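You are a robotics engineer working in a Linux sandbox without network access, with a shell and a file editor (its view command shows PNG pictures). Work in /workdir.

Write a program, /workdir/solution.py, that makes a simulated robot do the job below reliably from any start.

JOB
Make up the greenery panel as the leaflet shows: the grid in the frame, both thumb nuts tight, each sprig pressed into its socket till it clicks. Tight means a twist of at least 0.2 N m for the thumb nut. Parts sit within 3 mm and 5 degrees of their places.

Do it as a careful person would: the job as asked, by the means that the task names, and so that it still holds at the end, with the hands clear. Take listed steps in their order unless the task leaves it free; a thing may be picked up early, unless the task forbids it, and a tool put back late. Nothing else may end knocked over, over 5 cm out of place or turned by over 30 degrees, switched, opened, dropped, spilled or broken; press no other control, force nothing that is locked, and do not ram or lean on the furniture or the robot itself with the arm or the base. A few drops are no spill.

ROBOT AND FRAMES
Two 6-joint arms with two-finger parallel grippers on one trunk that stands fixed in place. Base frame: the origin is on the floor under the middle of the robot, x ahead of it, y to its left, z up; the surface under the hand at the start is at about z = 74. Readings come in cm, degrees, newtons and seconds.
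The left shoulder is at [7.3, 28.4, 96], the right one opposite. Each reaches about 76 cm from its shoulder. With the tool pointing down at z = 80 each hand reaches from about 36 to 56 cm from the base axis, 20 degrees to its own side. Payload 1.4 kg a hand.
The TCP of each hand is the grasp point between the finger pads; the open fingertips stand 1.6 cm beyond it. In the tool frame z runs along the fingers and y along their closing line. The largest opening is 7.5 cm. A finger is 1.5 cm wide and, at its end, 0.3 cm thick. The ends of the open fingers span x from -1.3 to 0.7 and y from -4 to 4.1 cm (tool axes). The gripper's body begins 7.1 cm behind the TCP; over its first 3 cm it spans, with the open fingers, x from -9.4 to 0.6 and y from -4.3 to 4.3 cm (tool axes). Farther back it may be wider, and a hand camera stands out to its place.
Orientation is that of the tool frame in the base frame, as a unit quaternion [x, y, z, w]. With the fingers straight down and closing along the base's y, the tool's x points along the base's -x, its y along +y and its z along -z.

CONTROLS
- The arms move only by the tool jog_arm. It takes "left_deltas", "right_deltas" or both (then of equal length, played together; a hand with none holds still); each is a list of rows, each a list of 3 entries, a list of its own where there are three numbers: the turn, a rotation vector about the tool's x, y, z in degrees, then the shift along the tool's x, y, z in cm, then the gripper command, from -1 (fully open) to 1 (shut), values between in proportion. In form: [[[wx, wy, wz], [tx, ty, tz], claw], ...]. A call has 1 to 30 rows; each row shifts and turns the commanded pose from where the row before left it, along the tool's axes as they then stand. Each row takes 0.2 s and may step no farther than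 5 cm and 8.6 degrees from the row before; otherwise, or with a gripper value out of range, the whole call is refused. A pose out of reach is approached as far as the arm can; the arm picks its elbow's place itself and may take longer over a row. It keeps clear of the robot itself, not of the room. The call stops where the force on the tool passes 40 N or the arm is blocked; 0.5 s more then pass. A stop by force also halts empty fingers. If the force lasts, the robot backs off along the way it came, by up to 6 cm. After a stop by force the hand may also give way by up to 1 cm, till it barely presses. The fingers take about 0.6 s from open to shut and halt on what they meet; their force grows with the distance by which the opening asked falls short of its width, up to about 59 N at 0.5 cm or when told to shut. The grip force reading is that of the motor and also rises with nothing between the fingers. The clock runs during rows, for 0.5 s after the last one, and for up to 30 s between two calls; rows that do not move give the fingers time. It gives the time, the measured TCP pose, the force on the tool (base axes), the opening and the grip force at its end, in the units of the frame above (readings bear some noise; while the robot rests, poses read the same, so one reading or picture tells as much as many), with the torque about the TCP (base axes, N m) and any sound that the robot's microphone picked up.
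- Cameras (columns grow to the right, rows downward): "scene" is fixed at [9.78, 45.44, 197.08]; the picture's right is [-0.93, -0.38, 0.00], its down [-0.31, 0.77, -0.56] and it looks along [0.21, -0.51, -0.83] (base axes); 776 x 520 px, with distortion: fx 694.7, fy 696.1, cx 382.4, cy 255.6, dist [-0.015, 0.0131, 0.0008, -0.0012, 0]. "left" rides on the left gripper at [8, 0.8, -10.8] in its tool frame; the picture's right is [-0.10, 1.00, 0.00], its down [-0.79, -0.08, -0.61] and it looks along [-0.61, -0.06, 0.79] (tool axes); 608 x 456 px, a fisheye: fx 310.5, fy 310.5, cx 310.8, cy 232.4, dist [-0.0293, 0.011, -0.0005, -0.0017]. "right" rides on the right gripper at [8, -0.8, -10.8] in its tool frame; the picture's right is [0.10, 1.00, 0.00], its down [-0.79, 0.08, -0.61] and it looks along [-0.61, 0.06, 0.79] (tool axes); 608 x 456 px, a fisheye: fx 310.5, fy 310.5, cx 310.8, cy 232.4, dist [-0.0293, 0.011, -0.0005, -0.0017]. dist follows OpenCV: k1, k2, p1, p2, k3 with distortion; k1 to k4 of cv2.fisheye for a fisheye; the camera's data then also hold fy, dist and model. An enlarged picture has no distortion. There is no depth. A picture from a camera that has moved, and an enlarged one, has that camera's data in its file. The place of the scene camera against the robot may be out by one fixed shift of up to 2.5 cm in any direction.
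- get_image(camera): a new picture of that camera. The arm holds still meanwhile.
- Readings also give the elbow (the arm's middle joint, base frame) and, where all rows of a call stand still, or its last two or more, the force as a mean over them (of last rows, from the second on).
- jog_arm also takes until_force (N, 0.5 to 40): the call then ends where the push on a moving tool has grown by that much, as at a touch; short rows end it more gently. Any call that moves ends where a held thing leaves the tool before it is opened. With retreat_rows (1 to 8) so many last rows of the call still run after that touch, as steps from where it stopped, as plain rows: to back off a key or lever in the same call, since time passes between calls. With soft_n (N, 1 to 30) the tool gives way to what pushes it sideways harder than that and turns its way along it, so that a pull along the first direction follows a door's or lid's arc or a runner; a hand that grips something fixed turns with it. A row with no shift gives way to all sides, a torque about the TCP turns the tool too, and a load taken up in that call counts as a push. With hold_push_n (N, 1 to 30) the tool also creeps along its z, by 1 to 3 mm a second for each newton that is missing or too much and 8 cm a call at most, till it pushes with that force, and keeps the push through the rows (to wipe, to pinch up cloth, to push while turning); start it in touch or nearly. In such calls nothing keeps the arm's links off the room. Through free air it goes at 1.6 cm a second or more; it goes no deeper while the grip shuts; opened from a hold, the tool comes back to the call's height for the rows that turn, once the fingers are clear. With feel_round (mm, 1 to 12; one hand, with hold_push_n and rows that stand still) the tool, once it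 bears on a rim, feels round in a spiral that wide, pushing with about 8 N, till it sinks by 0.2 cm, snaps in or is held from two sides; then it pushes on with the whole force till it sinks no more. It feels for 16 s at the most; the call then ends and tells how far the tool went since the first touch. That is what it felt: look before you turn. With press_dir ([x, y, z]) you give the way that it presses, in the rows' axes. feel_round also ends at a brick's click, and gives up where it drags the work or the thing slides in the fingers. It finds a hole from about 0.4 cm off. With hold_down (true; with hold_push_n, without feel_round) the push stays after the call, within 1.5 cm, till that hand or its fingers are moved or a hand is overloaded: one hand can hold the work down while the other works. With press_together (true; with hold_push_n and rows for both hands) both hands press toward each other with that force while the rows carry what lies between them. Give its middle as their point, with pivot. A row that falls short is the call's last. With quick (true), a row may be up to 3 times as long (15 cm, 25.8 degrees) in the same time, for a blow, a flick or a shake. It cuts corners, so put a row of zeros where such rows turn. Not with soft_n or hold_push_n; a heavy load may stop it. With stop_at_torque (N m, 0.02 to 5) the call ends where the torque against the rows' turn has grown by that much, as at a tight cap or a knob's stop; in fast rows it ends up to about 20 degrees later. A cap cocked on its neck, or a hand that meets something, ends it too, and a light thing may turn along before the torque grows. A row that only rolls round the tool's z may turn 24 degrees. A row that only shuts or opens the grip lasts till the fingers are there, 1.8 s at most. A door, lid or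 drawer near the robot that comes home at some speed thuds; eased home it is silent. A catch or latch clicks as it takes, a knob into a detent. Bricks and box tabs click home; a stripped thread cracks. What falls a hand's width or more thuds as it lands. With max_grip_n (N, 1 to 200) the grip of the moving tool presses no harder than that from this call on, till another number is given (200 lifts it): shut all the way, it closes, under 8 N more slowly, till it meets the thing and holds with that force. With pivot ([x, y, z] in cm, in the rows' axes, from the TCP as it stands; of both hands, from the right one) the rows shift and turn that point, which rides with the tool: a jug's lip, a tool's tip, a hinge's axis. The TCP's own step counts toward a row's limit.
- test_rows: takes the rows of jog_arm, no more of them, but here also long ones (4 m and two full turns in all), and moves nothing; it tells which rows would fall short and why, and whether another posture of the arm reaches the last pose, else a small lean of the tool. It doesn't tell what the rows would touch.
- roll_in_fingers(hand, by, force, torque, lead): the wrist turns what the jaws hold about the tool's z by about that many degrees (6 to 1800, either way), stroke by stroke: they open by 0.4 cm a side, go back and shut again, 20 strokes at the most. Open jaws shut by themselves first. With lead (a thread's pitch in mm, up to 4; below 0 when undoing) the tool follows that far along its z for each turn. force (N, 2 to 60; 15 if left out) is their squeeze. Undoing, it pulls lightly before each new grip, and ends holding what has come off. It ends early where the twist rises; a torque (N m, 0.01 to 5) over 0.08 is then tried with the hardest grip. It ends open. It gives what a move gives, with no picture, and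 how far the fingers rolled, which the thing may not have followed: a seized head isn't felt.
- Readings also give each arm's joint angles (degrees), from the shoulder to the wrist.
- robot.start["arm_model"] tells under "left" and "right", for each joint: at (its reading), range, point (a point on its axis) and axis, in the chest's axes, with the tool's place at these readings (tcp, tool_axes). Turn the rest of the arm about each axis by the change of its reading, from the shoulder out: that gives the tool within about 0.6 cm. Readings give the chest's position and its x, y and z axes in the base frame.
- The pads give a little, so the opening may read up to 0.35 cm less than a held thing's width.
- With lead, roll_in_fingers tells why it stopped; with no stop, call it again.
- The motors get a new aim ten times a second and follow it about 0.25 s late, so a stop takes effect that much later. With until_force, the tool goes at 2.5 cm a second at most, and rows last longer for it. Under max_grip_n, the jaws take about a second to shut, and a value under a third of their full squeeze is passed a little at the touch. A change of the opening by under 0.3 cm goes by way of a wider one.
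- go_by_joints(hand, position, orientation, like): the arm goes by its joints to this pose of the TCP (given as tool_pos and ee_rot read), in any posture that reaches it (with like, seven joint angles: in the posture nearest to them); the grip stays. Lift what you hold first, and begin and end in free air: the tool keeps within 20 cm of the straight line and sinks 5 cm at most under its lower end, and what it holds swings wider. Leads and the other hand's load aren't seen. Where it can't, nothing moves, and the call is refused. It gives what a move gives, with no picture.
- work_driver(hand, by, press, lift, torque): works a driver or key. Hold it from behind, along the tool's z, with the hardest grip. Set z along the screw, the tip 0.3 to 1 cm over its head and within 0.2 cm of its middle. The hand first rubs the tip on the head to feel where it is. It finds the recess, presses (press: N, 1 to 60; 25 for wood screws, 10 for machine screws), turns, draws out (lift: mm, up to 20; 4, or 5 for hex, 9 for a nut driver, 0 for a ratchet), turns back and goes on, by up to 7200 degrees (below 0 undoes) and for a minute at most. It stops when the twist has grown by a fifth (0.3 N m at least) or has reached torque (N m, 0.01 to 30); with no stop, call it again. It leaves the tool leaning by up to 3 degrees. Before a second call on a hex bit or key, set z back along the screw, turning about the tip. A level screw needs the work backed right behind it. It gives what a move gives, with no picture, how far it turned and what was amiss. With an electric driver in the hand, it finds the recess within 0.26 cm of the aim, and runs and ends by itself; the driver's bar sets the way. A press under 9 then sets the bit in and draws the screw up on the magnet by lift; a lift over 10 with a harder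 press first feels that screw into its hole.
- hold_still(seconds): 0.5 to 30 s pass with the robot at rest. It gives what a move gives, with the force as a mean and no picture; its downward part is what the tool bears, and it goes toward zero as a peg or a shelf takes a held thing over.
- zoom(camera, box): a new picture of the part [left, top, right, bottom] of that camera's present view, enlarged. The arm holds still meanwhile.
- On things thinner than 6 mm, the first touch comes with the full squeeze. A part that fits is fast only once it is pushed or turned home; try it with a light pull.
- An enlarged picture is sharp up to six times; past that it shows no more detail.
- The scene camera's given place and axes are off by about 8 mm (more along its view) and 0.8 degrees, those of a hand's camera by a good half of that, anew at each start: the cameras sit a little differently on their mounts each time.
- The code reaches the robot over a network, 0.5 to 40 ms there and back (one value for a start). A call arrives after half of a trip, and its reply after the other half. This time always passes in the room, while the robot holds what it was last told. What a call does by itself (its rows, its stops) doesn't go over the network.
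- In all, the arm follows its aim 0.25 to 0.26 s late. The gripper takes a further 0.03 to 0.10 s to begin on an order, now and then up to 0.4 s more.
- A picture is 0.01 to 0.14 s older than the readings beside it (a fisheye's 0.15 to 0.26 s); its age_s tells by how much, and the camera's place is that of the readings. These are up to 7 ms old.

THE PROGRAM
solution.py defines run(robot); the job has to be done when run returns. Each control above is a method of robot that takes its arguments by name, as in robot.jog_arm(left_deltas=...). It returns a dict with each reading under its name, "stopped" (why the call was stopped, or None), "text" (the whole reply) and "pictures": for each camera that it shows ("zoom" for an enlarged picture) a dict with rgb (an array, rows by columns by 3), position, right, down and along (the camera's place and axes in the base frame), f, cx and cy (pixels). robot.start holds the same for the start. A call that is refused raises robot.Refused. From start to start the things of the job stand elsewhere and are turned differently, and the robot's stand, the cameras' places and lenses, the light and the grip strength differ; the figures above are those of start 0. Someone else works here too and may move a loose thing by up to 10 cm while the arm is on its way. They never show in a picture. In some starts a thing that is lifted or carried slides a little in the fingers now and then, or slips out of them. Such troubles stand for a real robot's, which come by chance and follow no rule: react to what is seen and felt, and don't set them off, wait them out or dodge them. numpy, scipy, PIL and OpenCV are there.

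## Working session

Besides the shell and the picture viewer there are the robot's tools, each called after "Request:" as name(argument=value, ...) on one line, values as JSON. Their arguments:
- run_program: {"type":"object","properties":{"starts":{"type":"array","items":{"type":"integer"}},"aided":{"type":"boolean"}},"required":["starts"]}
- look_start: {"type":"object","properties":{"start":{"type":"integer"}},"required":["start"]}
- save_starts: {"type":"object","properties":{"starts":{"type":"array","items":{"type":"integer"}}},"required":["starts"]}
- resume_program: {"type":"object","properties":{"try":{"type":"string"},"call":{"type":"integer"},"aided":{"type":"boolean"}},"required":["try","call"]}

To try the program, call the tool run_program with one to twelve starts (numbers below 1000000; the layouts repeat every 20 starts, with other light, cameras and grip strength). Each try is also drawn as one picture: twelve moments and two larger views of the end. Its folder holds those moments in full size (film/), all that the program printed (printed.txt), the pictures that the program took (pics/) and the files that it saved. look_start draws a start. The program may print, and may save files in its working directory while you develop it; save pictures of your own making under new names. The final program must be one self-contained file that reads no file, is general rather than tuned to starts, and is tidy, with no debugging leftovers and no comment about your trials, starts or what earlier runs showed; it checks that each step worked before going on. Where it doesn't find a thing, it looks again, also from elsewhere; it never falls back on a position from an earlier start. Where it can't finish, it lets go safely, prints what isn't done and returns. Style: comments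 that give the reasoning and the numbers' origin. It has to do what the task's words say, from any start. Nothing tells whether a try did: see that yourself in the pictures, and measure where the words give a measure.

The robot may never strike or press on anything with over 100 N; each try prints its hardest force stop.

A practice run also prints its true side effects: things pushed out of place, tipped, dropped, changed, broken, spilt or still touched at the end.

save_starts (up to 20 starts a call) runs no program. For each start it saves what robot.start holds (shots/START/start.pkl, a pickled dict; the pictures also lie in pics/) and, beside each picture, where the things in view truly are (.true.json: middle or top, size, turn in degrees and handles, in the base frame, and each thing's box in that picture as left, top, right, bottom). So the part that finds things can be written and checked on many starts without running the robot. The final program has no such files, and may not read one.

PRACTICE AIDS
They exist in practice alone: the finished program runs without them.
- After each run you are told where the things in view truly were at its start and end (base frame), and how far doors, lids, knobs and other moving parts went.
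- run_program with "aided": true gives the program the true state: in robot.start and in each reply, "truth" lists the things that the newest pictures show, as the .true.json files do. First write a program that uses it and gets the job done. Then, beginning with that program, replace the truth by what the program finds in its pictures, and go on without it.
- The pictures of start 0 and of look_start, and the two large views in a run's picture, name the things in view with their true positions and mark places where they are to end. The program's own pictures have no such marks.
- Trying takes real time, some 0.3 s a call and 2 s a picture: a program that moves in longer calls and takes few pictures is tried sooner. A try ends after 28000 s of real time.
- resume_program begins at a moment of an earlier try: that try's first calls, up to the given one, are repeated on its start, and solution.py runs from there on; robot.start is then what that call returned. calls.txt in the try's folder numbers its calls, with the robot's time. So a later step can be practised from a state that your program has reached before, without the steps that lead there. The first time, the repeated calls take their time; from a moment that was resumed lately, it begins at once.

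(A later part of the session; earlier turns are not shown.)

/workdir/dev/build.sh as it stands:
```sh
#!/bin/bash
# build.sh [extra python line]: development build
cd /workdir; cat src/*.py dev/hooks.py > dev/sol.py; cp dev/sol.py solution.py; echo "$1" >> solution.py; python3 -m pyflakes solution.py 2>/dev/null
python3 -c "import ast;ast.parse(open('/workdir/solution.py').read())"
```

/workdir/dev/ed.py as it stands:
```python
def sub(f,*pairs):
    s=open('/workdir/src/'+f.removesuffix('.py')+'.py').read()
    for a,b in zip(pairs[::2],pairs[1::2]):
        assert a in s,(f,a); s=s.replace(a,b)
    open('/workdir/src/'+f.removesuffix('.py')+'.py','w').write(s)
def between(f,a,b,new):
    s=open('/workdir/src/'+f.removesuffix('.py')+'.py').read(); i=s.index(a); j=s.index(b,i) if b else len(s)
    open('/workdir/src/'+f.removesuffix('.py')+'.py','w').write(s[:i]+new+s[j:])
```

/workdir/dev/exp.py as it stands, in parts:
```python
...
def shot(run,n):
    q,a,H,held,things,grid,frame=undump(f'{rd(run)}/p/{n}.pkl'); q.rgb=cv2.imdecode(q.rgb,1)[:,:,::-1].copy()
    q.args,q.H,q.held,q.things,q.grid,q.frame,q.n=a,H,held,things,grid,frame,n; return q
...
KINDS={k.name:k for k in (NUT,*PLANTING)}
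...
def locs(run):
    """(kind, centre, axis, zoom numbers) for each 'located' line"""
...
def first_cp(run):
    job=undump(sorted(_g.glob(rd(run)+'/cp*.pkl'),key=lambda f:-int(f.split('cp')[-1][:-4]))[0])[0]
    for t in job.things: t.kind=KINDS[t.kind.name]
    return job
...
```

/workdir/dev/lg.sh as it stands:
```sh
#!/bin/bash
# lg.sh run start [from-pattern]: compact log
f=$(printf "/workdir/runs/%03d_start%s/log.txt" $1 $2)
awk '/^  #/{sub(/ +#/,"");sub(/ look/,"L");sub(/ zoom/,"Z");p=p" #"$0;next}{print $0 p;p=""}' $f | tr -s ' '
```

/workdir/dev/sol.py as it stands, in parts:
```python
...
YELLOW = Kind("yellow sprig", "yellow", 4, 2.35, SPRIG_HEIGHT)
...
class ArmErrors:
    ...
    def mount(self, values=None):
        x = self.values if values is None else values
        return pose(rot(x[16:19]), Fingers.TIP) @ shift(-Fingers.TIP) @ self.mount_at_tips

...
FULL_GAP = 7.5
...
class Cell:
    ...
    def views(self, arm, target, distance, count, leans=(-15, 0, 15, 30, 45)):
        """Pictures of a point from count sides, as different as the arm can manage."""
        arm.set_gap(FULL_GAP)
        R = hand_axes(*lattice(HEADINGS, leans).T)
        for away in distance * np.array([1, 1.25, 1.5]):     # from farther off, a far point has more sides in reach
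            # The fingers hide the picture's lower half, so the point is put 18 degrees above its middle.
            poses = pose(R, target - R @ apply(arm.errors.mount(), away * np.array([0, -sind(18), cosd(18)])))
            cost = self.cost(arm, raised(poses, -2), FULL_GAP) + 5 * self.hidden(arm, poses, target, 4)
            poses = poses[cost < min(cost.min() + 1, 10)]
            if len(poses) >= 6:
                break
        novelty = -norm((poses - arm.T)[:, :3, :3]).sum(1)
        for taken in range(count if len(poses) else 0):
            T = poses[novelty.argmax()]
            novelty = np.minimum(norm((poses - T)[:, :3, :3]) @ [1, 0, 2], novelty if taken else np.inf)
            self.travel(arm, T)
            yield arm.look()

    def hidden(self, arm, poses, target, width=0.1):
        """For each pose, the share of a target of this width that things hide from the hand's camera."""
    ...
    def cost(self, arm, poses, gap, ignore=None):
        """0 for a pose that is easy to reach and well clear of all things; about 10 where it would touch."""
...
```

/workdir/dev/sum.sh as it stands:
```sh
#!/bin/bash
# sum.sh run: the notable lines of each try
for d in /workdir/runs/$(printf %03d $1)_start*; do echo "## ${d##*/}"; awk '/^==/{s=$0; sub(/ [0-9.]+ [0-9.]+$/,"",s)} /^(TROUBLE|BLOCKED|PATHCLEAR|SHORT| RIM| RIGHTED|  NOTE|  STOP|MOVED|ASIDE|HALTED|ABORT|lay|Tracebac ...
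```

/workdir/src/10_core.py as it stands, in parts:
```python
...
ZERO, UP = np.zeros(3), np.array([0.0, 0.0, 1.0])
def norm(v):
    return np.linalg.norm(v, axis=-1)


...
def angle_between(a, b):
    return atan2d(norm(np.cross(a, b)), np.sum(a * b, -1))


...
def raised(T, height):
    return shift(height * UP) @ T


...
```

```bash
cd /workdir/dev && cat > e27.py <<'E'
from ed import *
sub('80_cell','''            cost = self.cost(arm, raised(poses, -2), FULL_GAP) + 5 * self.hidden(arm, poses, target, 4)
            poses = poses[cost < min(cost.min() + 1, 10)]
            if len(poses) >= 6:
                break
        novelty = -norm((poses - arm.T)[:, :3, :3]).sum(1)
        for taken in range(count if len(poses) else 0):
            T = poses[novelty.argmax()]
''','''            cost = self.cost(arm, raised(poses, -2), FULL_GAP)
            poses = poses[cost < min(cost.min() + 1, 10)]
            shown = 1.05 - self.hidden(arm, poses, target, 4)
            if shown.sum() >= 6:
                break
        novelty = 10 - norm((poses - arm.T)[:, :3, :3]).sum(1)     # the first view is the nearest
        for taken in range(count if len(poses) else 0):
            T = poses[np.argmax(novelty * shown)]
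''')
E
python3 e27.py && ./build.sh && cat > t28.py <<'E'
from exp import *
import copy as cp
def sim(run,n,target,dist=19,leans=(0,15,30,45)):
    J=first_cp(run); p=shot(run,n); J.things=p.things
    for t in J.things: t.kind=KINDS[t.kind.name]
    arm=[a for a in J.arms if a.hand==p.arm.hand][0]; arm.q=p.q; arm.errors=p.arm.errors
    arm.set_gap=lambda g:None; arm.look=lambda:None
    Ts=[]; J.travel=lambda a,T:Ts.append(T)
    if target is None: target=p.grid.T[:3,3]
    list(J.views(arm,target,dist,4,leans)); Ts=np.array(Ts)
    if not len(Ts): return 'none'
    d=(Ts@arm.errors.mount())[:,:3,3]-target
    return f'dist {norm(d)[0]:.0f} steep {[round(float(angle_between(x,UP))) for x in d]} base {[round(float(angle_between(d[0],x))) for x in d[1:]]} hid {J.hidden(arm,Ts,target,4)}'
for run,ns in [((42,110),(589,597,605,626,766,925)),((42,107),(631,661,772,793))]:
    for n in ns:
        p=shot(run,n); t=[t for t in p.things if t.kind.name==YELLOW.name and not t.fitted][0]
        print(run,n,t.centre,sim(run,n,t.centre))
for run in [(42,91),(42,108)]:
    for k,c,a,z in locs(run)[:13]:
        p=shot(run,z[0]); print(run,k.name,c,sim(run,z[0],np.array(p.args[0])))
for n in (676,877,1225,1878): print('study',sim((42,108),n,None,24,(0,15,30)))
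print(sim((42,108),676,np.array([150,0,75.])))
E
python3 t28.py; rm -f log.txt
```

```text
(42, 110) 589 [49.04  0.32 77.85] dist 19 steep [64, 64, 49, 64] base [109, 15, 45] hid [0.51 0.81 0.62 0.75]
(42, 110) 597 [46.54  3.32 81.25] dist 19 steep [64, 49, 49, 49] base [43, 59, 23] hid [0.   0.   0.19 0.  ]
(42, 110) 605 [53.04  3.82 76.55] dist 24 steep [49, 64, 49, 64] base [81, 51, 17] hid [0.31 0.52 0.37 0.29]
(42, 110) 626 [51.96  3.23 77.2 ] dist 24 steep [49, 64, 64, 49] base [73, 23, 58] hid [0.34 0.4  0.54 0.54]
(42, 110) 766 [52.5   3.5  77.85] dist 19 steep [50, 65, 50, 50] base [44, 45, 30] hid [0.01 0.   0.28 0.  ]
(42, 110) 925 [52.14  3.37 76.97] dist 24 steep [49, 64, 64, 49] base [73, 23, 58] hid [0.39 0.36 0.58 0.51]
(42, 107) 631 [50.3  -5.1  77.85] dist 24 steep [64, 34, 49, 49] base [30, 15, 87] hid [0.18 0.29 0.24 0.83]
(42, 107) 661 [53.8  -1.6  77.85] dist 24 steep [49, 64, 64, 49] base [37, 15, 30] hid [0.05 0.56 0.31 0.47]
(42, 107) 772 [53.5  -1.   77.85] dist 24 steep [49, 64, 64, 64] base [87, 17, 37] hid [0.17 0.8  0.39 0.66]
(42, 107) 793 [54.06 -0.83 77.13] dist 24 steep [49, 64, 64, 49] base [87, 37, 30] hid [0.1  0.68 0.6  0.59]
(42, 91) thumb nut [ 25.55 -14.29  75.38] dist 19 steep [34, 19, 64, 19] base [48, 41, 30] hid [0. 0. 0. 0.]
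(42, 91) thumb nut [ 62.81 -43.82  75.39] dist 19 steep [49, 64, 49, 64] base [74, 45, 29] hid [0. 0. 0. 0.]
(42, 91) white sprig [ 53.8  -65.43  77.7 ] dist 19 steep [49, 64, 64, 49] base [29, 36, 23] hid [0.   0.05 0.38 0.  ]
(42, 91) yellow sprig [ 32.41 -41.51  77.75] dist 19 steep [49, 19, 19, 64] base [64, 41, 73] hid [0. 0. 0. 0.]
(42, 91) yellow sprig [ 32.88 -20.22  77.7 ] dist 19 steep [49, 19, 19, 64] base [66, 38, 73] hid [0.   0.   0.   0.13]
(42, 91) yellow sprig [ 64.97 -57.45  77.83] dist 19 steep [64, 64, 64, 64] base [54, 27, 36] hid [0.01 0.   0.   0.  ]
(42, 91) yellow sprig [ 42.39 -56.65  78.07] dist 19 steep [64, 19, 34, 19] base [83, 51, 49] hid [0. 0. 0. 0.]
(42, 91) purple sprig [ 30.14 -28.56  77.68] dist 19 steep [49, 19, 64, 19] base [68, 94, 40] hid [0. 0. 0. 0.]
(42, 91) purple sprig [ 61.02 -66.95  77.8 ] dist 19 steep [64, 64, 64, 64] base [45, 27, 18] hid [0. 0. 0. 0.]
(42, 91) boxwood sprig [ 46.78 -64.77  77.82] dist 19 steep [64, 49, 49, 64] base [93, 36, 71] hid [0. 0. 0. 0.]
(42, 91) boxwood sprig [ 39.51 -45.26  76.18] dist 19 steep [49, 19, 19, 64] base [64, 40, 74] hid [0. 0. 0. 0.]
(42, 91) boxwood sprig [31.99 -0.36 76.27] dist 19 steep [49, 19, 64, 19] base [69, 74, 38] hid [0. 0. 0. 0.]
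(42, 91) boxwood sprig [ 31.89 -59.09  77.86] dist 19 steep [49, 19, 64, 19] base [67, 99, 40] hid [0. 0. 0. 0.]
(42, 108) thumb nut [28.5  -7.26 75.45] dist 19 steep [35, 20, 65, 20] base [49, 52, 30] hid [0. 0. 0. 0.]
(42, 108) thumb nut [ 32.61 -15.67  75.39] dist 19 steep [20, 65, 50, 20] base [68, 48, 36] hid [0. 0. 0. 0.]
(42, 108) white sprig [ 32.55 -30.79  75.82] dist 19 steep [50, 20, 20, 20] base [69, 37, 45] hid [0.   0.35 0.01 0.35]
(42, 108) yellow sprig [ 30.12 -27.55  77.88] dist 19 steep [35, 65, 20, 65] base [99, 49, 42] hid [0. 0. 0. 0.]
(42, 108) white sprig [ 32.48 -30.81  75.8 ] dist 19 steep [20, 65, 35, 20] base [84, 48, 37] hid [0. 0. 0. 0.]
(42, 108) white sprig [48.12 11.36 76.12] dist 19 steep [49, 19, 64, 19] base [66, 87, 43] hid [0. 0. 0. 0.]
(42, 108) yellow sprig [ 52.32 -55.55  77.66] dist 19 steep [50, 65, 65, 50] base [74, 44, 45] hid [0. 0. 0. 0.]
(42, 108) yellow sprig [ 25.98 -42.32  77.72] dist 19 steep [50, 20, 65, 20] base [68, 88, 40] hid [0. 0. 0. 0.]
(42, 108) yellow sprig [36.26  7.1  76.34] dist 19 steep [50, 20, 35, 65] base [62, 62, 66] hid [0. 0. 0. 0.]
(42, 108) yellow sprig [ 64.48 -43.03  77.66] dist 19 steep [65, 50, 65, 65] base [59, 88, 45] hid [0. 0. 0. 0.]
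(42, 108) yellow sprig [ 32.48 -18.29  75.62] dist 19 steep [20, 65, 20, 35] base [77, 39, 35] hid [0. 0. 0. 0.]
(42, 108) yellow sprig [38.15  5.11 76.15] dist 19 steep [65, 20, 35, 20] base [84, 53, 47] hid [0. 0. 0. 0.]
(42, 108) purple sprig [ 43.77 -54.96  77.78] dist 19 steep [50, 20, 65, 20] base [63, 81, 40] hid [0. 0. 0. 0.]
study dist 24 steep [50, 20, 20, 20] base [58, 57, 30] hid [0.   0.01 0.01 0.  ]
study dist 24 steep [35, 20, 20, 20] base [46, 39, 24] hid [0.01 0.01 0.02 0.  ]
study dist 24 steep [35, 20, 20, 20] base [49, 40, 22] hid [0.   0.08 0.   0.  ]
study dist 24 steep [20, 20, 20, 20] base [38, 22, 22] hid [0.   0.03 0.   0.02]
none
```

```bash
cd /workdir/dev && cat build.sh && ./build.sh "STEP_CALLS=600
SKIP=('boxwood sprig 2','boxwood sprig 3','boxwood sprig 4')
panel_drops([Y2,Y3,Y4,P1])" && tail -5 ../solution.py
```

```text
#!/bin/bash
# build.sh [extra python line]: development build
cd /workdir; cat src/*.py dev/hooks.py > dev/sol.py; cp dev/sol.py solution.py; echo "$1" >> solution.py; python3 -m pyflakes solution.py 2>/dev/null
python3 -c "import ast;ast.parse(open('/workdir/solution.py').read())"
        return ok
    Job.attempt, Job.press = my_attempt, my_press
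STEP_CALLS=600
SKIP=('boxwood sprig 2','boxwood sprig 3','boxwood sprig 4')
panel_drops([Y2,Y3,Y4,P1])
```

Request:
run_program(starts=[107,108,110,111,112,113,114,115])

```text
start 107: the program ran to its end; ended at 1988 s after 1310 calls; force stops 0; side effects: none; picture: runs/043_start107/film.png
truly, at the start (base frame, cm): lattice grid middle [47.3, 21.6, 74.9], turned -4.0 degrees; thumb nut middle [62.9, -11.0, 75.0], turned -10.0 degrees; thumb nut middle [32.3, 3.1, 75.0], turned 17.0 degrees; boxwood sprig middle [51.8, -43.0, 76.7], turned -165.0 degrees; purple flower sprig middle [70.7, -38.9, 76.7], turned 139.0 degrees; yellow grass sprig middle [31.7, -29.7, 77.1], turned -90.0 degrees; boxwood sprig middle [53.3, -36.3, 77.1], turned -90.0 degrees; yellow grass sprig middle [47.9, -36.3, 77.1], turned -90.0 degrees; white flower sprig middle [37.1, -44.3, 76.7], turned -85.0 degrees; yellow grass sprig middle [71.1, -32.8, 76.7], turned 101.0 degrees; boxwood sprig middle [43.7, -44.7, 76.7], turned 6.0 degrees; yellow grass sprig middle [33.1, -21.5, 76.7], turned 153.0 degrees; purple flower sprig middle [30.4, -41.6, 76.7], turned -27.0 degrees; boxwood sprig middle [51.9, -26.9, 76.7], turned 53.0 degrees; purple tier middle [35.7, -55.0, 76.5], turned -90.0 degrees; sprig holder middle [45.2, -33.0, 74.8], turned -90.0 degrees
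truly, at the end (base frame, cm): lattice grid middle [49.3, -2.0, 76.4], turned -90.0 degrees; thumb nut middle [49.3, -13.3, 76.8], turned 16.0 degrees; thumb nut middle [49.3, 9.1, 77.8], turned -140.0 degrees; boxwood sprig middle [51.8, -43.0, 76.7], turned -165.0 degrees; purple flower sprig middle [70.7, -38.9, 76.7], turned 139.0 degrees; yellow grass sprig middle [55.2, -5.5, 78.7], turned 0.0 degrees; boxwood sprig middle [53.3, -36.3, 77.1], turned -90.0 degrees; yellow grass sprig middle [49.3, -8.9, 78.6], turned -5.0 degrees; white flower sprig middle [32.1, -10.4, 76.1], turned 12.0 degrees; yellow grass sprig middle [37.7, 15.0, 76.2], turned 129.0 degrees; boxwood sprig middle [43.7, -44.7, 76.7], turned 6.0 degrees; yellow grass sprig middle [49.3, 4.7, 79.2], turned 30.0 degrees; purple flower sprig middle [30.4, -41.6, 76.7], turned -27.0 degrees; boxwood sprig middle [51.9, -26.9, 76.7], turned 53.0 degrees; wall frame middle [49.3, -2.0, 76.0], turned -90.0 degrees; sprig holder middle [45.2, -33.0, 74.8], turned -90.0 degrees
truly, parts that move: brown box lid flap turns from 90 (shut) to 0 (open) degrees: 0 at the start, 0 to 0 on the way, 0 at the end; brown box right lid wing turns from 90 (shut) to 0 (open) degrees: 0 at the start, 0 to 0 on the way, 0 at the end
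yellow sprig 2: dropped on purpose
yellow sprig 3: dropped on purpose
yellow sprig 4: dropped on purpose
yellow sprig 4: the yellow sprig does not click
yellow sprig 4: the right hand did not get to its place
aborted

start 108: the program ran to its end; ended at 2595 s after 1851 calls; force stops 0; side effects: sprig purple2 on the floor; picture: runs/043_start108/film.png
truly, at the start (base frame, cm): lattice grid middle [47.7, 14.0, 74.9], turned 156.0 degrees; thumb nut middle [28.2, -7.3, 75.0], turned 143.0 degrees; thumb nut middle [32.5, -15.7, 75.0], turned -111.0 degrees; boxwood sprig middle [35.8, -52.0, 76.7], turned -176.0 degrees; purple flower sprig middle [47.9, -39.7, 77.1], turned -90.0 degrees; yellow grass sprig middle [52.6, -55.2, 76.7], turned -6.0 degrees; boxwood sprig middle [60.7, -55.1, 76.7], turned 123.0 degrees; yellow grass sprig middle [26.1, -42.2, 76.7], turned -70.0 degrees; white flower sprig middle [33.1, -30.8, 76.8], turned 150.0 degrees; yellow grass sprig middle [64.6, -42.6, 76.7], turned 86.0 degrees; boxwood sprig middle [28.8, -51.1, 76.7], turned -124.0 degrees; yellow grass sprig middle [30.2, -27.6, 76.7], turned -23.0 degrees; purple flower sprig middle [44.1, -54.6, 76.7], turned -55.0 degrees; boxwood sprig middle [63.1, -24.5, 76.7], turned -167.0 degrees; sprig holder middle [45.2, -43.0, 74.8], turned -90.0 degrees; wall frame middle [49.2, -18.0, 75.3], turned -90.0 degrees
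truly, at the end (base frame, cm): lattice grid middle [49.1, -18.1, 75.8], turned 90.0 degrees; thumb nut middle [49.2, -6.8, 76.7], turned -156.0 degrees; thumb nut middle [49.1, -29.2, 76.7], turned -87.0 degrees; boxwood sprig middle [35.8, -52.0, 76.7], turned -176.0 degrees; purple flower sprig middle [55.0, -14.7, 78.3], turned -119.0 degrees; yellow grass sprig middle [55.0, -21.5, 78.3], turned 94.0 degrees; boxwood sprig middle [60.7, -55.1, 76.7], turned 123.0 degrees; yellow grass sprig middle [49.2, -11.3, 78.3], turned 153.0 degrees; white flower sprig middle [49.1, -18.1, 78.3], turned -62.0 degrees; yellow grass sprig middle [43.2, -14.6, 78.3], turned 111.0 degrees; boxwood sprig middle [28.8, -51.1, 76.7], turned -124.0 degrees; yellow grass sprig middle [49.0, -24.9, 78.3], turned 4.0 degrees; boxwood sprig middle [63.1, -24.5, 76.7], turned -167.0 degrees; brown box right lid wing middle [32.5, 44.9, 74.1], turned to 0.0 degrees (shut 90.0, open 0.0); brown box right back ear middle [31.5, 56.0, 74.1], turned to 0.0 degrees (shut 90.0, open 0.0); brown box lid middle [42.2, 45.2, 74.1], turned to 0.0 degrees (shut 90.0, open 0.0)
truly, parts that move: brown box lid flap turns from 90 (shut) to 0 (open) degrees: 0 at the start, 0 to 0 on the way, 0 at the end; brown box right lid wing turns from 90 (shut) to 0 (open) degrees: 0 at the start, 0 to 0 on the way, 0 at the end; brown box right back ear turns from 90 (shut) to 0 (open) degrees: 0 at the start, 0 to 0 on the way, 0 at the end; brown box lid turns from 90 (shut) to 0 (open) degrees: 0 at the start, 0 to 0 on the way, 0 at the end; brown box back wall turns from 90 (shut) to 0 (open) degrees: -0 at the start, -0 to -0 on the way, -0 at the end
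yellow sprig 2: dropped on purpose
yellow sprig 3: dropped on purpose
yellow sprig 3: the yellow sprig does not click
yellow sprig 4: dropped on purpose
purple sprig 1: dropped on purpose
purple sprig 1: a purple sprig is nowhere to be seen
purple sprig 2: a purple sprig is nowhere to be seen
purple sprig 2: a purple sprig could not be gripped
purple sprig 2: a purple sprig could not be gripped
aborted

start 110: the program ran to its end; ended at 1754 s after 1154 calls; force stops 0; side effects: none; picture: runs/043_start110/film.png
truly, at the start (base frame, cm): lattice grid middle [43.7, 23.2, 74.9], turned 128.0 degrees; thumb nut middle [36.0, -13.5, 75.0], turned -134.0 degrees; thumb nut middle [31.0, 1.2, 75.0], turned 153.0 degrees; boxwood sprig middle [37.1, -36.3, 77.1], turned -90.0 degrees; purple flower sprig middle [31.5, -23.3, 76.7], turned 9.0 degrees; yellow grass sprig middle [43.4, -44.7, 76.7], turned -101.0 degrees; boxwood sprig middle [53.3, -36.3, 77.1], turned -90.0 degrees; yellow grass sprig middle [50.9, -26.0, 76.0], turned 68.0 degrees; white flower sprig middle [42.5, -29.7, 77.1], turned -90.0 degrees; yellow grass sprig middle [58.7, -29.7, 77.1], turned -90.0 degrees; boxwood sprig middle [27.5, -30.9, 76.7], turned -120.0 degrees; yellow grass sprig middle [42.5, -36.3, 77.1], turned -90.0 degrees; purple flower sprig middle [55.0, -43.5, 76.7], turned 142.0 degrees; boxwood sprig middle [65.1, -34.3, 76.7], turned -109.0 degrees; sprig holder middle [45.2, -33.0, 74.8], turned -90.0 degrees; wall frame middle [49.2, -8.0, 75.3], turned -90.0 degrees
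truly, at the end (base frame, cm): lattice grid middle [49.2, -7.9, 75.8], turned 90.0 degrees; thumb nut middle [49.1, -19.1, 76.7], turned -111.0 degrees; boxwood sprig middle [37.1, -36.3, 77.1], turned -90.0 degrees; purple flower sprig middle [43.3, -11.3, 78.3], turned 49.0 degrees; yellow grass sprig middle [55.1, -11.3, 78.3], turned 29.0 degrees; boxwood sprig middle [53.3, -36.3, 77.1], turned -90.0 degrees; yellow grass sprig middle [43.3, -4.5, 78.3], turned -92.0 degrees; white flower sprig middle [49.2, -7.9, 78.3], turned -100.0 degrees; yellow grass sprig middle [49.2, -14.7, 78.3], turned 156.0 degrees; boxwood sprig middle [27.5, -30.9, 76.7], turned -120.0 degrees; yellow grass sprig middle [49.2, -1.1, 78.3], turned -50.0 degrees; purple flower sprig middle [55.1, -4.5, 78.3], turned -132.0 degrees; boxwood sprig middle [55.1, 2.3, 78.3], turned -19.0 degrees; brown box right lid wing middle [32.5, 54.9, 74.1], turned to 0.0 degrees (shut 90.0, open 0.0); purple tier middle [35.7, -55.0, 76.5], turned -90.0 degrees; brown box lid flap middle [42.2, 45.0, 74.1], turned to 0.0 degrees (shut 90.0, open 0.0)
truly, parts that move: brown box lid flap turns from 90 (shut) to 0 (open) degrees: 0 at the start, 0 to 0 on the way, 0 at the end; brown box right lid wing turns from 90 (shut) to 0 (open) degrees: 0 at the start, 0 to 0 on the way, 0 at the end
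the grid in the frame: what the left hand held has slipped out
yellow sprig 2: dropped on purpose
yellow sprig 3: dropped on purpose
yellow sprig 4: dropped on purpose
purple sprig 1: dropped on purpose
The panel is made up.

start 111: the program ran to its end; ended at 1921 s after 1313 calls; force stops 0; side effects: none; picture: runs/043_start111/film.png
truly, at the start (base frame, cm): lattice grid middle [45.6, 4.1, 74.9], turned 134.0 degrees; thumb nut middle [25.4, -14.1, 75.0], turned -124.0 degrees; thumb nut middle [62.9, -43.4, 75.0], turned 126.0 degrees; boxwood sprig middle [32.1, -58.8, 76.7], turned -109.0 degrees; purple flower sprig middle [61.5, -66.6, 76.7], turned -63.0 degrees; yellow grass sprig middle [32.7, -20.0, 76.7], turned 53.0 degrees; boxwood sprig middle [53.3, -56.3, 77.1], turned -90.0 degrees; yellow grass sprig middle [32.5, -41.2, 76.7], turned -96.0 degrees; white flower sprig middle [54.0, -65.0, 76.7], turned 26.0 degrees; yellow grass sprig middle [65.3, -57.0, 76.7], turned 37.0 degrees; boxwood sprig middle [47.0, -64.4, 76.7], turned -96.0 degrees; yellow grass sprig middle [42.5, -56.3, 77.1], turned -90.0 degrees; purple flower sprig middle [30.1, -28.3, 76.7], turned 74.0 degrees; boxwood sprig middle [39.0, -45.8, 76.2], turned 145.0 degrees; brown box lid flap middle [42.2, 25.0, 74.1], turned to 0.0 degrees (shut 90.0, open 0.0); purple tier middle [35.7, -75.0, 76.5], turned -90.0 degrees
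truly, at the end (base frame, cm): lattice grid middle [49.2, -28.0, 75.8], turned -90.0 degrees; thumb nut middle [49.2, -16.8, 76.7], turned -52.0 degrees; thumb nut middle [49.1, -39.2, 76.7], turned 100.0 degrees; boxwood sprig middle [32.1, -58.8, 76.7], turned -109.0 degrees; purple flower sprig middle [43.3, -31.4, 78.3], turned 36.0 degrees; yellow grass sprig middle [49.3, -21.2, 78.3], turned 141.0 degrees; boxwood sprig middle [53.3, -56.3, 77.1], turned -90.0 degrees; yellow grass sprig middle [55.1, -31.5, 78.3], turned 14.0 degrees; white flower sprig middle [49.2, -28.0, 78.3], turned 46.0 degrees; yellow grass sprig middle [49.2, -34.8, 78.3], turned -34.0 degrees; boxwood sprig middle [55.2, -17.9, 78.3], turned -6.0 degrees; yellow grass sprig middle [43.3, -24.6, 78.3], turned -21.0 degrees; purple flower sprig middle [55.1, -24.7, 78.3], turned 66.0 degrees; boxwood sprig middle [39.0, -45.8, 76.2], turned 145.0 degrees; brown box right back ear middle [31.5, 46.0, 74.1], turned to 0.0 degrees (shut 90.0, open 0.0); brown box right lid wing middle [32.5, 34.9, 74.1], turned to 0.0 degrees (shut 90.0, open 0.0)
truly, parts that move: brown box lid flap turns from 90 (shut) to 0 (open) degrees: 0 at the start, 0 to 0 on the way, 0 at the end; brown box right lid wing turns from 90 (shut) to 0 (open) degrees: 0 at the start, 0 to 0 on the way, 0 at the end; brown box lid turns from 90 (shut) to 0 (open) degrees: 0 at the start, 0 to 0 on the way, 0 at the end; brown box back wall turns from 90 (shut) to 0 (open) degrees: -0 at the start, -0 to -0 on the way, -0 at the end; brown box right side turns from 90 (shut) to 0 (open) degrees: -0 at the start, -0 to -0 on the way, -0 at the end; brown box right back ear turns from 90 (shut) to 0 (open) degrees: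 0 at the start, 0 to 0 on the way, 0 at the end
yellow sprig 2: dropped on purpose
yellow sprig 2: the yellow sprig does not click
yellow sprig 3: dropped on purpose
yellow sprig 4: dropped on purpose
purple sprig 1: dropped on purpose
The panel is made up.

start 112: the program ran to its end; ended at 1653 s after 1083 calls; force stops 0; side effects: none; picture: runs/043_start112/film.png
truly, at the start (base frame, cm): lattice grid middle [41.6, 8.6, 74.9], turned -29.0 degrees; thumb nut middle [35.8, -21.7, 75.0], turned -167.0 degrees; thumb nut middle [41.9, -9.6, 75.0], turned -95.0 degrees; boxwood sprig middle [63.9, -42.8, 76.7], turned -23.0 degrees; purple flower sprig middle [30.0, -21.3, 76.7], turned 2.0 degrees; yellow grass sprig middle [25.9, -39.5, 76.7], turned -128.0 degrees; boxwood sprig middle [44.4, -62.7, 76.7], turned 180.0 degrees; yellow grass sprig middle [51.3, -66.0, 76.7], turned 52.0 degrees; white flower sprig middle [62.8, -33.4, 76.7], turned -171.0 degrees; yellow grass sprig middle [32.9, -63.7, 76.7], turned 94.0 degrees; boxwood sprig middle [33.5, -41.9, 76.7], turned -152.0 degrees; yellow grass sprig middle [28.7, -54.7, 76.7], turned -135.0 degrees; purple flower sprig middle [65.5, -64.2, 76.7], turned -155.0 degrees; boxwood sprig middle [68.0, -55.4, 76.7], turned -139.0 degrees; wall frame middle [49.2, -28.0, 75.3], turned -90.0 degrees; sprig holder middle [45.2, -53.0, 74.8], turned -90.0 degrees
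truly, at the end (base frame, cm): lattice grid middle [49.2, -28.1, 75.8], turned 89.0 degrees; thumb nut middle [49.1, -39.2, 76.7], turned 144.0 degrees; thumb nut middle [49.3, -16.8, 76.7], turned -24.0 degrees; boxwood sprig middle [63.9, -42.8, 76.7], turned -23.0 degrees; purple flower sprig middle [55.1, -24.8, 78.3], turned 128.0 degrees; yellow grass sprig middle [49.1, -34.9, 78.3], turned -154.0 degrees; boxwood sprig middle [44.4, -62.7, 76.7], turned 180.0 degrees; yellow grass sprig middle [55.0, -31.6, 78.3], turned 111.0 degrees; white flower sprig middle [49.2, -28.1, 78.3], turned -111.0 degrees; yellow grass sprig middle [43.3, -24.6, 78.3], turned 75.0 degrees; boxwood sprig middle [55.2, -18.0, 78.3], turned -44.0 degrees; yellow grass sprig middle [49.3, -21.3, 78.3], turned 32.0 degrees; purple flower sprig middle [43.3, -31.4, 78.3], turned -115.0 degrees; boxwood sprig middle [68.0, -55.4, 76.7], turned -139.0 degrees; brown box right back ear middle [31.5, 46.0, 74.1], turned to 0.0 degrees (shut 90.0, open 0.0); brown box right lid wing middle [32.5, 34.9, 74.1], turned to 0.0 degrees (shut 90.0, open 0.0)
truly, parts that move: brown box right lid wing turns from 90 (shut) to 0 (open) degrees: 0 at the start, 0 to 0 on the way, 0 at the end; brown box lid flap turns from 90 (shut) to 0 (open) degrees: 0 at the start, 0 to 0 on the way, 0 at the end; brown box lid turns from 90 (shut) to 0 (open) degrees: 0 at the start, 0 to 0 on the way, 0 at the end; brown box right back ear turns from 90 (shut) to 0 (open) degrees: 0 at the start, 0 to 0 on the way, 0 at the end; brown box back wall turns from 90 (shut) to 0 (open) degrees: -0 at the start, -0 to -0 on the way, -0 at the end; brown box right side turns from 90 (shut) to 0 (open) degrees: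 -0 at the start, -0 to -0 on the way, -0 at the end
yellow sprig 2: dropped on purpose
yellow sprig 3: dropped on purpose
yellow sprig 4: dropped on purpose
purple sprig 1: dropped on purpose
The panel is made up.

start 113: the program ran to its end; ended at 1599 s after 1065 calls; force stops 0; side effects: none; picture: runs/043_start113/film.png
truly, at the start (base frame, cm): lattice grid middle [47.9, 8.0, 74.9], turned -5.0 degrees; thumb nut middle [29.4, -30.6, 75.0], turned -27.0 degrees; thumb nut middle [30.3, -7.3, 75.0], turned -119.0 degrees; boxwood sprig middle [32.1, -51.3, 77.1], turned -90.0 degrees; purple flower sprig middle [36.7, -58.4, 76.7], turned -52.0 degrees; yellow grass sprig middle [55.1, -53.6, 76.7], turned -22.0 degrees; boxwood sprig middle [56.1, -44.4, 76.7], turned 102.0 degrees; yellow grass sprig middle [27.5, -58.9, 76.7], turned 57.0 degrees; white flower sprig middle [39.4, -42.1, 76.7], turned -101.0 degrees; yellow grass sprig middle [55.1, -60.7, 76.7], turned 21.0 degrees; boxwood sprig middle [26.4, -22.6, 76.7], turned -55.0 degrees; yellow grass sprig middle [37.5, -51.3, 77.1], turned -90.0 degrees; purple flower sprig middle [30.1, -42.3, 76.7], turned -5.0 degrees; purple tier middle [30.7, -70.0, 76.5], turned -90.0 degrees; drawer divider middle [43.2, -70.0, 76.1], turned -90.0 degrees; sprig holder middle [40.2, -48.0, 74.8], turned -90.0 degrees
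truly, at the end (base frame, cm): lattice grid middle [44.2, -23.0, 75.8], turned -90.0 degrees; thumb nut middle [44.1, -34.2, 76.7], turned 30.0 degrees; thumb nut middle [44.2, -11.8, 76.7], turned -75.0 degrees; boxwood sprig middle [32.1, -51.3, 77.1], turned -90.0 degrees; purple flower sprig middle [38.3, -26.3, 78.3], turned 18.0 degrees; yellow grass sprig middle [44.3, -16.2, 78.3], turned 127.0 degrees; boxwood sprig middle [56.1, -44.4, 76.7], turned 102.0 degrees; yellow grass sprig middle [50.1, -26.4, 78.3], turned -28.0 degrees; white flower sprig middle [44.2, -23.0, 78.3], turned -91.0 degrees; yellow grass sprig middle [44.2, -29.8, 78.3], turned -12.0 degrees; boxwood sprig middle [26.4, -22.6, 76.7], turned -55.0 degrees; yellow grass sprig middle [38.4, -19.5, 78.3], turned 141.0 degrees; purple flower sprig middle [50.2, -19.6, 78.3], turned 21.0 degrees; boxwood sprig middle [50.2, -12.8, 78.3], turned 140.0 degrees; brown box right lid wing middle [27.5, 39.9, 74.1], turned to 0.0 degrees (shut 90.0, open 0.0); brown box right back ear middle [26.5, 51.0, 74.1], turned to 0.0 degrees (shut 90.0, open 0.0)
truly, parts that move: brown box lid flap turns from 90 (shut) to 0 (open) degrees: 0 at the start, 0 to 0 on the way, 0 at the end; brown box right lid wing turns from 90 (shut) to 0 (open) degrees: 0 at the start, 0 to 0 on the way, 0 at the end; brown box lid turns from 90 (shut) to 0 (open) degrees: 0 at the start, 0 to 0 on the way, 0 at the end; brown box back wall turns from 90 (shut) to 0 (open) degrees: -0 at the start, -0 to -0 on the way, -0 at the end; brown box right back ear turns from 90 (shut) to 0 (open) degrees: 0 at the start, 0 to 0 on the way, 0 at the end
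yellow sprig 2: dropped on purpose
yellow sprig 3: dropped on purpose
yellow sprig 4: dropped on purpose
purple sprig 1: dropped on purpose
The panel is made up.

start 114: the program ran to its end; ended at 3266 s after 2129 calls; force stops 0; side effects: none; picture: runs/043_start114/film.png
truly, at the start (base frame, cm): lattice grid middle [46.1, 26.2, 74.9], turned -106.0 degrees; thumb nut middle [30.0, 1.8, 75.0], turned 99.0 degrees; thumb nut middle [34.8, 7.7, 75.0], turned 103.0 degrees; boxwood sprig middle [53.3, -45.2, 76.7], turned -82.0 degrees; purple flower sprig middle [51.7, -26.6, 75.7], turned 117.0 degrees; yellow grass sprig middle [28.2, -22.7, 76.7], turned -20.0 degrees; boxwood sprig middle [61.4, -42.3, 76.7], turned -100.0 degrees; yellow grass sprig middle [44.5, -38.6, 76.7], turned -98.0 degrees; white flower sprig middle [30.8, -44.8, 76.7], turned 70.0 degrees; yellow grass sprig middle [73.9, -34.4, 76.7], turned -168.0 degrees; boxwood sprig middle [31.7, -36.3, 77.1], turned -90.0 degrees; yellow grass sprig middle [44.4, -44.9, 76.7], turned -97.0 degrees; purple flower sprig middle [38.8, -27.1, 76.7], turned -46.0 degrees; boxwood sprig middle [59.9, -27.2, 76.7], turned -50.0 degrees; sprig holder middle [45.2, -33.0, 74.8], turned -90.0 degrees; wall frame middle [49.2, -8.0, 75.3], turned -90.0 degrees
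truly, at the end (base frame, cm): lattice grid middle [49.3, -7.9, 75.8], turned -90.0 degrees; thumb nut middle [49.2, 3.3, 76.7], turned -165.0 degrees; thumb nut middle [49.2, -19.1, 76.7], turned 60.0 degrees; boxwood sprig middle [53.3, -45.2, 76.7], turned -82.0 degrees; purple flower sprig middle [55.2, -4.5, 78.3], turned 53.0 degrees; yellow grass sprig middle [55.2, -11.3, 78.3], turned 60.0 degrees; boxwood sprig middle [61.4, -42.3, 76.7], turned -100.0 degrees; yellow grass sprig middle [49.3, -14.7, 78.3], turned -153.0 degrees; white flower sprig middle [49.3, -7.9, 78.3], turned -130.0 degrees; yellow grass sprig middle [43.4, -4.5, 78.3], turned -62.0 degrees; boxwood sprig middle [31.7, -36.3, 77.1], turned -90.0 degrees; yellow grass sprig middle [49.3, -1.1, 78.3], turned -166.0 degrees; purple flower sprig middle [50.2, -4.6, 77.7], turned -34.0 degrees; boxwood sprig middle [59.9, -27.2, 76.7], turned -50.0 degrees; wall frame middle [49.2, -7.9, 75.3], turned -90.0 degrees; sprig holder middle [45.2, -33.0, 74.8], turned -90.0 degrees
truly, parts that move: brown box lid flap turns from 90 (shut) to 0 (open) degrees: 0 at the start, 0 to 0 on the way, 0 at the end; brown box right lid wing turns from 90 (shut) to 0 (open) degrees: 0 at the start, 0 to 0 on the way, 0 at the end; brown box lid turns from 90 (shut) to 0 (open) degrees: 0 at the start, 0 to 0 on the way, 0 at the end
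yellow sprig 2: dropped on purpose
yellow sprig 3: dropped on purpose
yellow sprig 4: dropped on purpose
yellow sprig 4: a yellow sprig could not be gripped
purple sprig 1: dropped on purpose
purple sprig 1: a purple sprig could not be gripped
purple sprig 2: a purple sprig could not be gripped
purple sprig 2: the left hand did not get to its place
purple sprig 2: a purple sprig could not be gripped
aborted

start 115: the program ran to its end; ended at 1706 s after 1135 calls; force stops 0; side effects: none; picture: runs/043_start115/film.png
truly, at the start (base frame, cm): lattice grid middle [42.5, 7.4, 74.9], turned -88.0 degrees; thumb nut middle [24.4, -31.5, 75.0], turned 4.0 degrees; thumb nut middle [39.4, -9.3, 75.0], turned -143.0 degrees; boxwood sprig middle [33.8, -62.0, 76.7], turned 179.0 degrees; purple flower sprig middle [37.9, -49.7, 77.1], turned -90.0 degrees; yellow grass sprig middle [23.9, -21.1, 76.7], turned -119.0 degrees; boxwood sprig middle [62.1, -49.6, 76.7], turned 94.0 degrees; yellow grass sprig middle [39.9, -64.7, 76.7], turned -2.0 degrees; white flower sprig middle [21.2, -62.9, 76.7], turned -13.0 degrees; yellow grass sprig middle [59.5, -57.8, 76.7], turned -12.0 degrees; boxwood sprig middle [21.7, -56.3, 77.1], turned -90.0 degrees; yellow grass sprig middle [17.5, -48.3, 76.7], turned -150.0 degrees; purple flower sprig middle [27.1, -49.7, 77.1], turned -90.0 degrees; boxwood sprig middle [21.0, -37.6, 76.7], turned 108.0 degrees; wall frame middle [39.2, -28.0, 75.3], turned -90.0 degrees; sprig holder middle [35.2, -53.0, 74.8], turned -90.0 degrees
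truly, at the end (base frame, cm): lattice grid middle [39.3, -28.1, 75.8], turned 90.0 degrees; thumb nut middle [39.3, -16.8, 76.7], turned 90.0 degrees; thumb nut middle [39.1, -39.2, 76.7], turned 79.0 degrees; boxwood sprig middle [32.8, -64.2, 75.7], turned -137.0 degrees; purple flower sprig middle [37.8, -49.6, 77.1], turned -91.0 degrees; yellow grass sprig middle [39.3, -21.3, 78.3], turned 98.0 degrees; boxwood sprig middle [62.1, -49.6, 76.7], turned 94.0 degrees; yellow grass sprig middle [45.1, -31.5, 78.3], turned 20.0 degrees; white flower sprig middle [39.3, -28.1, 78.3], turned 35.0 degrees; yellow grass sprig middle [39.2, -34.9, 78.3], turned 150.0 degrees; boxwood sprig middle [21.5, -55.9, 77.1], turned -91.0 degrees; yellow grass sprig middle [15.9, -17.6, 76.2], turned -43.0 degrees; purple flower sprig middle [27.0, -49.4, 77.1], turned -91.0 degrees; boxwood sprig middle [21.0, -37.6, 76.7], turned 108.0 degrees; brown box right back ear middle [21.5, 46.0, 74.1], turned to 0.0 degrees (shut 90.0, open 0.0); brown box right lid wing middle [22.5, 34.9, 74.1], turned to 0.0 degrees (shut 90.0, open 0.0)
truly, parts that move: brown box lid flap turns from 90 (shut) to 0 (open) degrees: 0 at the start, 0 to 0 on the way, 0 at the end; brown box lid turns from 90 (shut) to 0 (open) degrees: 0 at the start, 0 to 0 on the way, 0 at the end; brown box right back ear turns from 90 (shut) to 0 (open) degrees: 0 at the start, 0 to 0 on the way, 0 at the end; brown box right lid wing turns from 90 (shut) to 0 (open) degrees: 0 at the start, 0 to 0 on the way, 0 at the end
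white sprig 1: what the right hand held has slipped out
yellow sprig 2: dropped on purpose
yellow sprig 3: dropped on purpose
yellow sprig 4: dropped on purpose
yellow sprig 4: a yellow sprig is nowhere to be seen
yellow sprig 4: a yellow sprig is nowhere to be seen
yellow sprig 4: a yellow sprig is nowhere to be seen
yellow sprig 4: a yellow sprig is nowhere to be seen
yellow sprig 4: the right hand did not get to its place
Not done: yellow sprig 4, purple sprig 1, purple sprig 2, boxwood sprig 1, the last check
```

```bash
cd /workdir; cp -r src dev/src_043; dev/sum.sh 43 | cut -c1-420
```

```text
## 043_start107
== thumb nut 1: RIM
== yellow sprig 2: <TROUBLE dropped on purpose>
== yellow sprig 2: lay
== yellow sprig 3: <TROUBLE dropped on purpose>
== yellow sprig 3: MOVED <FELT [-0.03 -0.05 0.41] [0.4, 0.4, 2.0] True> lay
== yellow sprig 4: lay MOVED <TROUBLE dropped on purpose>
== yellow sprig 4: < NOTE 829 left hand out of reach, approached as far as the arm can: row 2 (row 2: joint 3 at its end (1 is at the shoulder); shor> <SHORT [24.02 42.62 96. ] [51.03 -5.96 90.94] [ 38.86 62.53 27.05 62.6 87.39 -11.14] [-37.48 -1.81 110.93 70.88 90. 12.> MOVED <FELT [-0.43 -0.44 3.62] [-1.9, 2.6, 2.4] True> <FELT [-0.33 -0.42 3.66] [-1.0, 2.8, 2.6] True> <FELT [-0.56 -0.23 4.39] [-4.1, -4.5, -0.5] Tr
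== yellow sprig 4: MOVED <SHORT [49.55 -8.6 81.35] [ 51.37 -10.04 83.44] [ 33.01 51. 67.78 53.69 132.05 75.97] [ 33.17 51.32 70.14 51.47 124.27 > <SHORT [49.55 -8.6 81.35] [49.51 -8.78 82.88] [ 33.63 49.6 69.89 54.35 126.36 75.93] [ 33.17 51.32 70.14 51.47 124.27 71.> <TROUBLE the right hand did not get to its place> lay
== yellow sprig 4: lay <ABORT>
## 043_start108
== white sprig 1: ASIDE lay lay
== yellow sprig 2: <TROUBLE dropped on purpose>
== yellow sprig 2: MOVED
== yellow sprig 3: <TROUBLE dropped on purpose>
== yellow sprig 3: <TROUBLE the yellow sprig does not click> lay
== yellow sprig 4: <TROUBLE dropped on purpose>
== yellow sprig 4: MOVED
== purple sprig 1: < NOTE 963 heard: thud> < NOTE 964 heard: thud> <TROUBLE dropped on purpose>
== purple sprig 1: MOVED MOVED MOVED MOVED MOVED <TROUBLE a purple sprig is nowhere to be seen>
== purple sprig 2: <TROUBLE a purple sprig is nowhere to be seen>
== purple sprig 2: MOVED MOVED MOVED MOVED MOVED MOVED MOVED MOVED <TROUBLE a purple sprig could not be gripped>
== purple sprig 2: MOVED MOVED MOVED MOVED MOVED MOVED <TROUBLE a purple sprig could not be gripped>
== purple sprig 2: MOVED MOVED MOVED <ABORT>
## 043_start110
== the grid in the frame: < STOP 72 stopped in row 15 (left hand): the held thing left the tool; the commanded pose is now the measured one> <TROUBLE what the left hand held has slipped out>
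== yellow sprig 2: <TROUBLE dropped on purpose>
== yellow sprig 2: MOVED lay
== yellow sprig 3: <TROUBLE dropped on purpose>
== yellow sprig 4: <TROUBLE dropped on purpose>
== purple sprig 1: <TROUBLE dropped on purpose>
== purple sprig 1: MOVED lay lay
## 043_start111
== thumb nut 2: RIM
== yellow sprig 2: < NOTE 458 heard: thud> <TROUBLE dropped on purpose>
== yellow sprig 2: <TROUBLE the yellow sprig does not click> lay
== yellow sprig 2: MOVED
== yellow sprig 3: <TROUBLE dropped on purpose>
== yellow sprig 3: MOVED lay
== yellow sprig 4: <TROUBLE dropped on purpose>
== yellow sprig 4: MOVED
== purple sprig 1: lay lay lay <TROUBLE dropped on purpose>
== purple sprig 1: MOVED lay lay
## 043_start112
== yellow sprig 2: <TROUBLE dropped on purpose>
== yellow sprig 2: MOVED lay
== yellow sprig 3: <TROUBLE dropped on purpose>
== yellow sprig 3: MOVED
== yellow sprig 4: <TROUBLE dropped on purpose>
== yellow sprig 4: lay
== purple sprig 1: <TROUBLE dropped on purpose>
== purple sprig 1: MOVED lay
## 043_start113
== yellow sprig 1: < NOTE 387 heard: thud> MOVED lay
== yellow sprig 2: <TROUBLE dropped on purpose>
== yellow sprig 2: MOVED lay
== yellow sprig 3: <TROUBLE dropped on purpose>
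== yellow sprig 3: MOVED lay
== yellow sprig 4: <TROUBLE dropped on purpose>
== yellow sprig 4: MOVED
== purple sprig 1: <TROUBLE dropped on purpose>
== purple sprig 1: MOVED
## 043_start114
== thumb nut 1: RIM
== thumb nut 2: MOVED
== yellow sprig 2: <TROUBLE dropped on purpose>
== yellow sprig 2: MOVED
== yellow sprig 3: <TROUBLE dropped on purpose>
== yellow sprig 3: MOVED
== yellow sprig 4: <TROUBLE dropped on purpose>
== yellow sprig 4: <FELT [-0.66 -0.33 0.54] [-3.6, -2.8, 5.8] True> <FELT [-0.1 -0.36 0.83] [-1.1, -2.7, 3.1] True> <FELT [-1.21 -1.07 0.7 ] [0.6, 1.5, -0.5] True> <FELT [-1.45 -0.29 2.19] [-1.2, -1.0, 3.4] True> <FELT [-0.52 -0.04 0.73] [-1.1, -0.7, 5.0] True> <FELT [-0.49 -0.32 0.7 ] [0.3, -0.9, 1.4] True> <FELT [-2.38 -0.59 0.75] [-2.7, -1.3, 1.8] True> <TROUBLE a yellow sprig could not be gripped>
== yellow sprig 4: <FELT [-0.21 -0.43 0.71] [-0.6, -1.4, 4.3] True> <FELT [ 0.11 -1.61 1.54] [-3.2, -0.4, 2.4] True> < NOTE 1039 heard: pop> lay < NOTE 1042 heard: pop> <PATHCLEAR 1085 0.72> < NOTE 1114 left hand out of reach, approached as far as the arm can: row 1 (row 1: the arm can't take that pose from this posture> <SECURED True True> <SECURED True False> <SECURED True True>
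== purple sprig 1: <TROUBLE dropped on purpose>
== purple sprig 1: MOVED <TROUBLE a purple sprig could not be gripped>
== purple sprig 1: lay
== purple sprig 2: < NOTE 1630 heard: pop> <FELT [0.4 0.09 4.17] [3.2, 4.7, 1.9] True> <FELT [0.21 0.42 3.13] [-4.0, -2.5, -0.2] True> <TROUBLE a purple sprig could not be gripped>
== purple sprig 2: < RIGHTED False> <SECURED True False> <SECURED True False> <SECURED True False> <SECURED True False> <SHORT [47.49 -4.4 81.08] [47.98 -5.04 82.53] [ 43.4 39.08 115.55 -39.97 90.16 -42.09] [ 42.9 40.71 114.57 -33.9 89.84 -44.> <SHORT [47.49 -4.4 81.08] [48.08 -4.73 82.29] [ 43.37 39.07 114.88 -37.93 91.01 -42.39] [ 42.9 40.71 114.57 -33.9 89.84 -44.> <TROUBLE the left hand did not get to its place>
== purple sprig 2: <TROUBLE a purple sprig could not be gripped>
== purple sprig 2: <ABORT>
## 043_start115
== white sprig 1: < STOP 346 stopped in row 7 (right hand): the held thing left the tool; the commanded pose is now the measured one> <TROUBLE what the right hand held has slipped out>
== white sprig 1: MOVED
== yellow sprig 1: MOVED lay
== yellow sprig 2: <TROUBLE dropped on purpose>
== yellow sprig 2: MOVED <FELT [-0.39 0.31 0.58] [-1.0, 0.1, 6.2] True> lay
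== yellow sprig 3: <TROUBLE dropped on purpose>
== yellow sprig 3: MOVED
== yellow sprig 4: MOVED <TROUBLE dropped on purpose>
== yellow sprig 4: <TROUBLE a yellow sprig is nowhere to be seen>
== yellow sprig 4: <TROUBLE a yellow sprig is nowhere to be seen>
== yellow sprig 4: <TROUBLE a yellow sprig is nowhere to be seen>
== yellow sprig 4: <TROUBLE a yellow sprig is nowhere to be seen>
== yellow sprig 4: < NOTE 1128 right hand out of reach, approached as far as the arm can: row 24 (row 24: the arm would meet the robot's body; short > <SHORT [ 16.37 -17.75 81.26] [ 16.27 -17.86 88.4 ] [ 26.68 6.25 130.5 60.8 72.06 19.31] [ 24.19 19.98 136.04 45.11 70.9> < NOTE 1131 right hand out of reach, approached as far as the arm can: row 9 (row 9: the arm would meet the robot's body; short by> <SHORT [ 16.37 -
```

```bash
cd /workdir && dev/lg.sh 43 115 | awk '/== yellow sprig 4/{f=1} f'  | cut -c1-250 | grep -v '^ *inhand' | grep -v '^study' | grep -v '^stem' | head -40
```

```text
== yellow sprig 4 20.8 1243.6
MOVED [ 13.5 -48.5 76.55] [ 16.5 -48.5 77.85] #782L #783Z #786L #787Z
speed [0.01 0.02 0. ] [ 16.14 -49.48 76.17] #791L #793L
plan 1.29 right [ 0.45 -0.26 0.85]
located yellow sprig [ 16.21 -48.57 77.78] [0. 0. 1.] 0.76
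plan 1.29 right [ 0.45 -0.26 0.85]
take 0.66 [-0.01 0.1 0.02] #806Z
take 0.58 [ 0.01 -0.01 0.02] #808Z
gap 4.4 [-0.29 -0.07 0.2 ]
DROP [-8.95 -3.63 11.87]
TROUBLE dropped on purpose
== yellow sprig 4 20.8 1297.1
perch 0.64 [ 0.06 -0.16 -0.09 -0. -0.08 -0.05] #821L #824L #827L #830L
TROUBLE a yellow sprig is nowhere to be seen #833L #834Z #837L #838Z #841L #842Z #845L #846Z #853L #856L #859L #862L #865L #868L #871L #878L #881L #884L #887L #890L #893L #896L
== yellow sprig 4 1379.9 1404.9
TROUBLE a yellow sprig is nowhere to be seen #903L #906L #909L #912L #915L #918L #921L #928L #931L #934L #937L #940L #943L #946L
== yellow sprig 4 1437.6 1462.4
TROUBLE a yellow sprig is nowhere to be seen #953L #956L #959L #962L #965L #968L #971L #978L #981L #984L #987L #990L #993L #996L
== yellow sprig 4 1494.7 1519.7
TROUBLE a yellow sprig is nowhere to be seen #1003L #1006L #1009L #1012L #1015L #1018L #1021L #1028L #1031L #1034L #1037L #1040L #1043L #1046L
== yellow sprig 4 1551.9 1576.9
perch 0.61 [ 0.14 -0.03 -0.03 0.02 -0.01 0. ] #1053L #1056L #1059L #1062L #1065L #1068L #1071L #1078L #1081L #1084L #1087L #1090L #1093L #1096L #1099L #1102L #1105L #1109L
located yellow sprig [ 15.96 -16.9 75.93] [ 0.21 -0.81 0.54] 0.51
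plan 107.65 right [-0.07 0.71 0.7 ]
 NOTE 1128 right hand out of reach, approached as far as the arm can: row 24 (row 24: the arm would meet the robot's body; short by 1.5 cm and 0.0 degrees)
SHORT [ 16.37 -17.75 81.26] [ 16.27 -17.86 88.4 ] [ 26.68 6.25 130.5 60.8 72.06 19.31] [ 24.19 19.98 136.04 45.11 70.97 21.18]
 NOTE 1131 right hand out of reach, approached as far as the arm can: row 9 (row 9: the arm would meet the robot's body; short by 1.3 cm and 0.0 degrees)
SHORT [ 16.37 -17.75 81.26] [ 16.2 -17.57 88.54] [ 27.18 6.21 130.29 61. 71.76 20.83] [ 24.19 19.98 136.04 45.11 70.97 21.18]
TROUBLE the right hand did not get to its place
== drawing back 1609.8 1701.2
```

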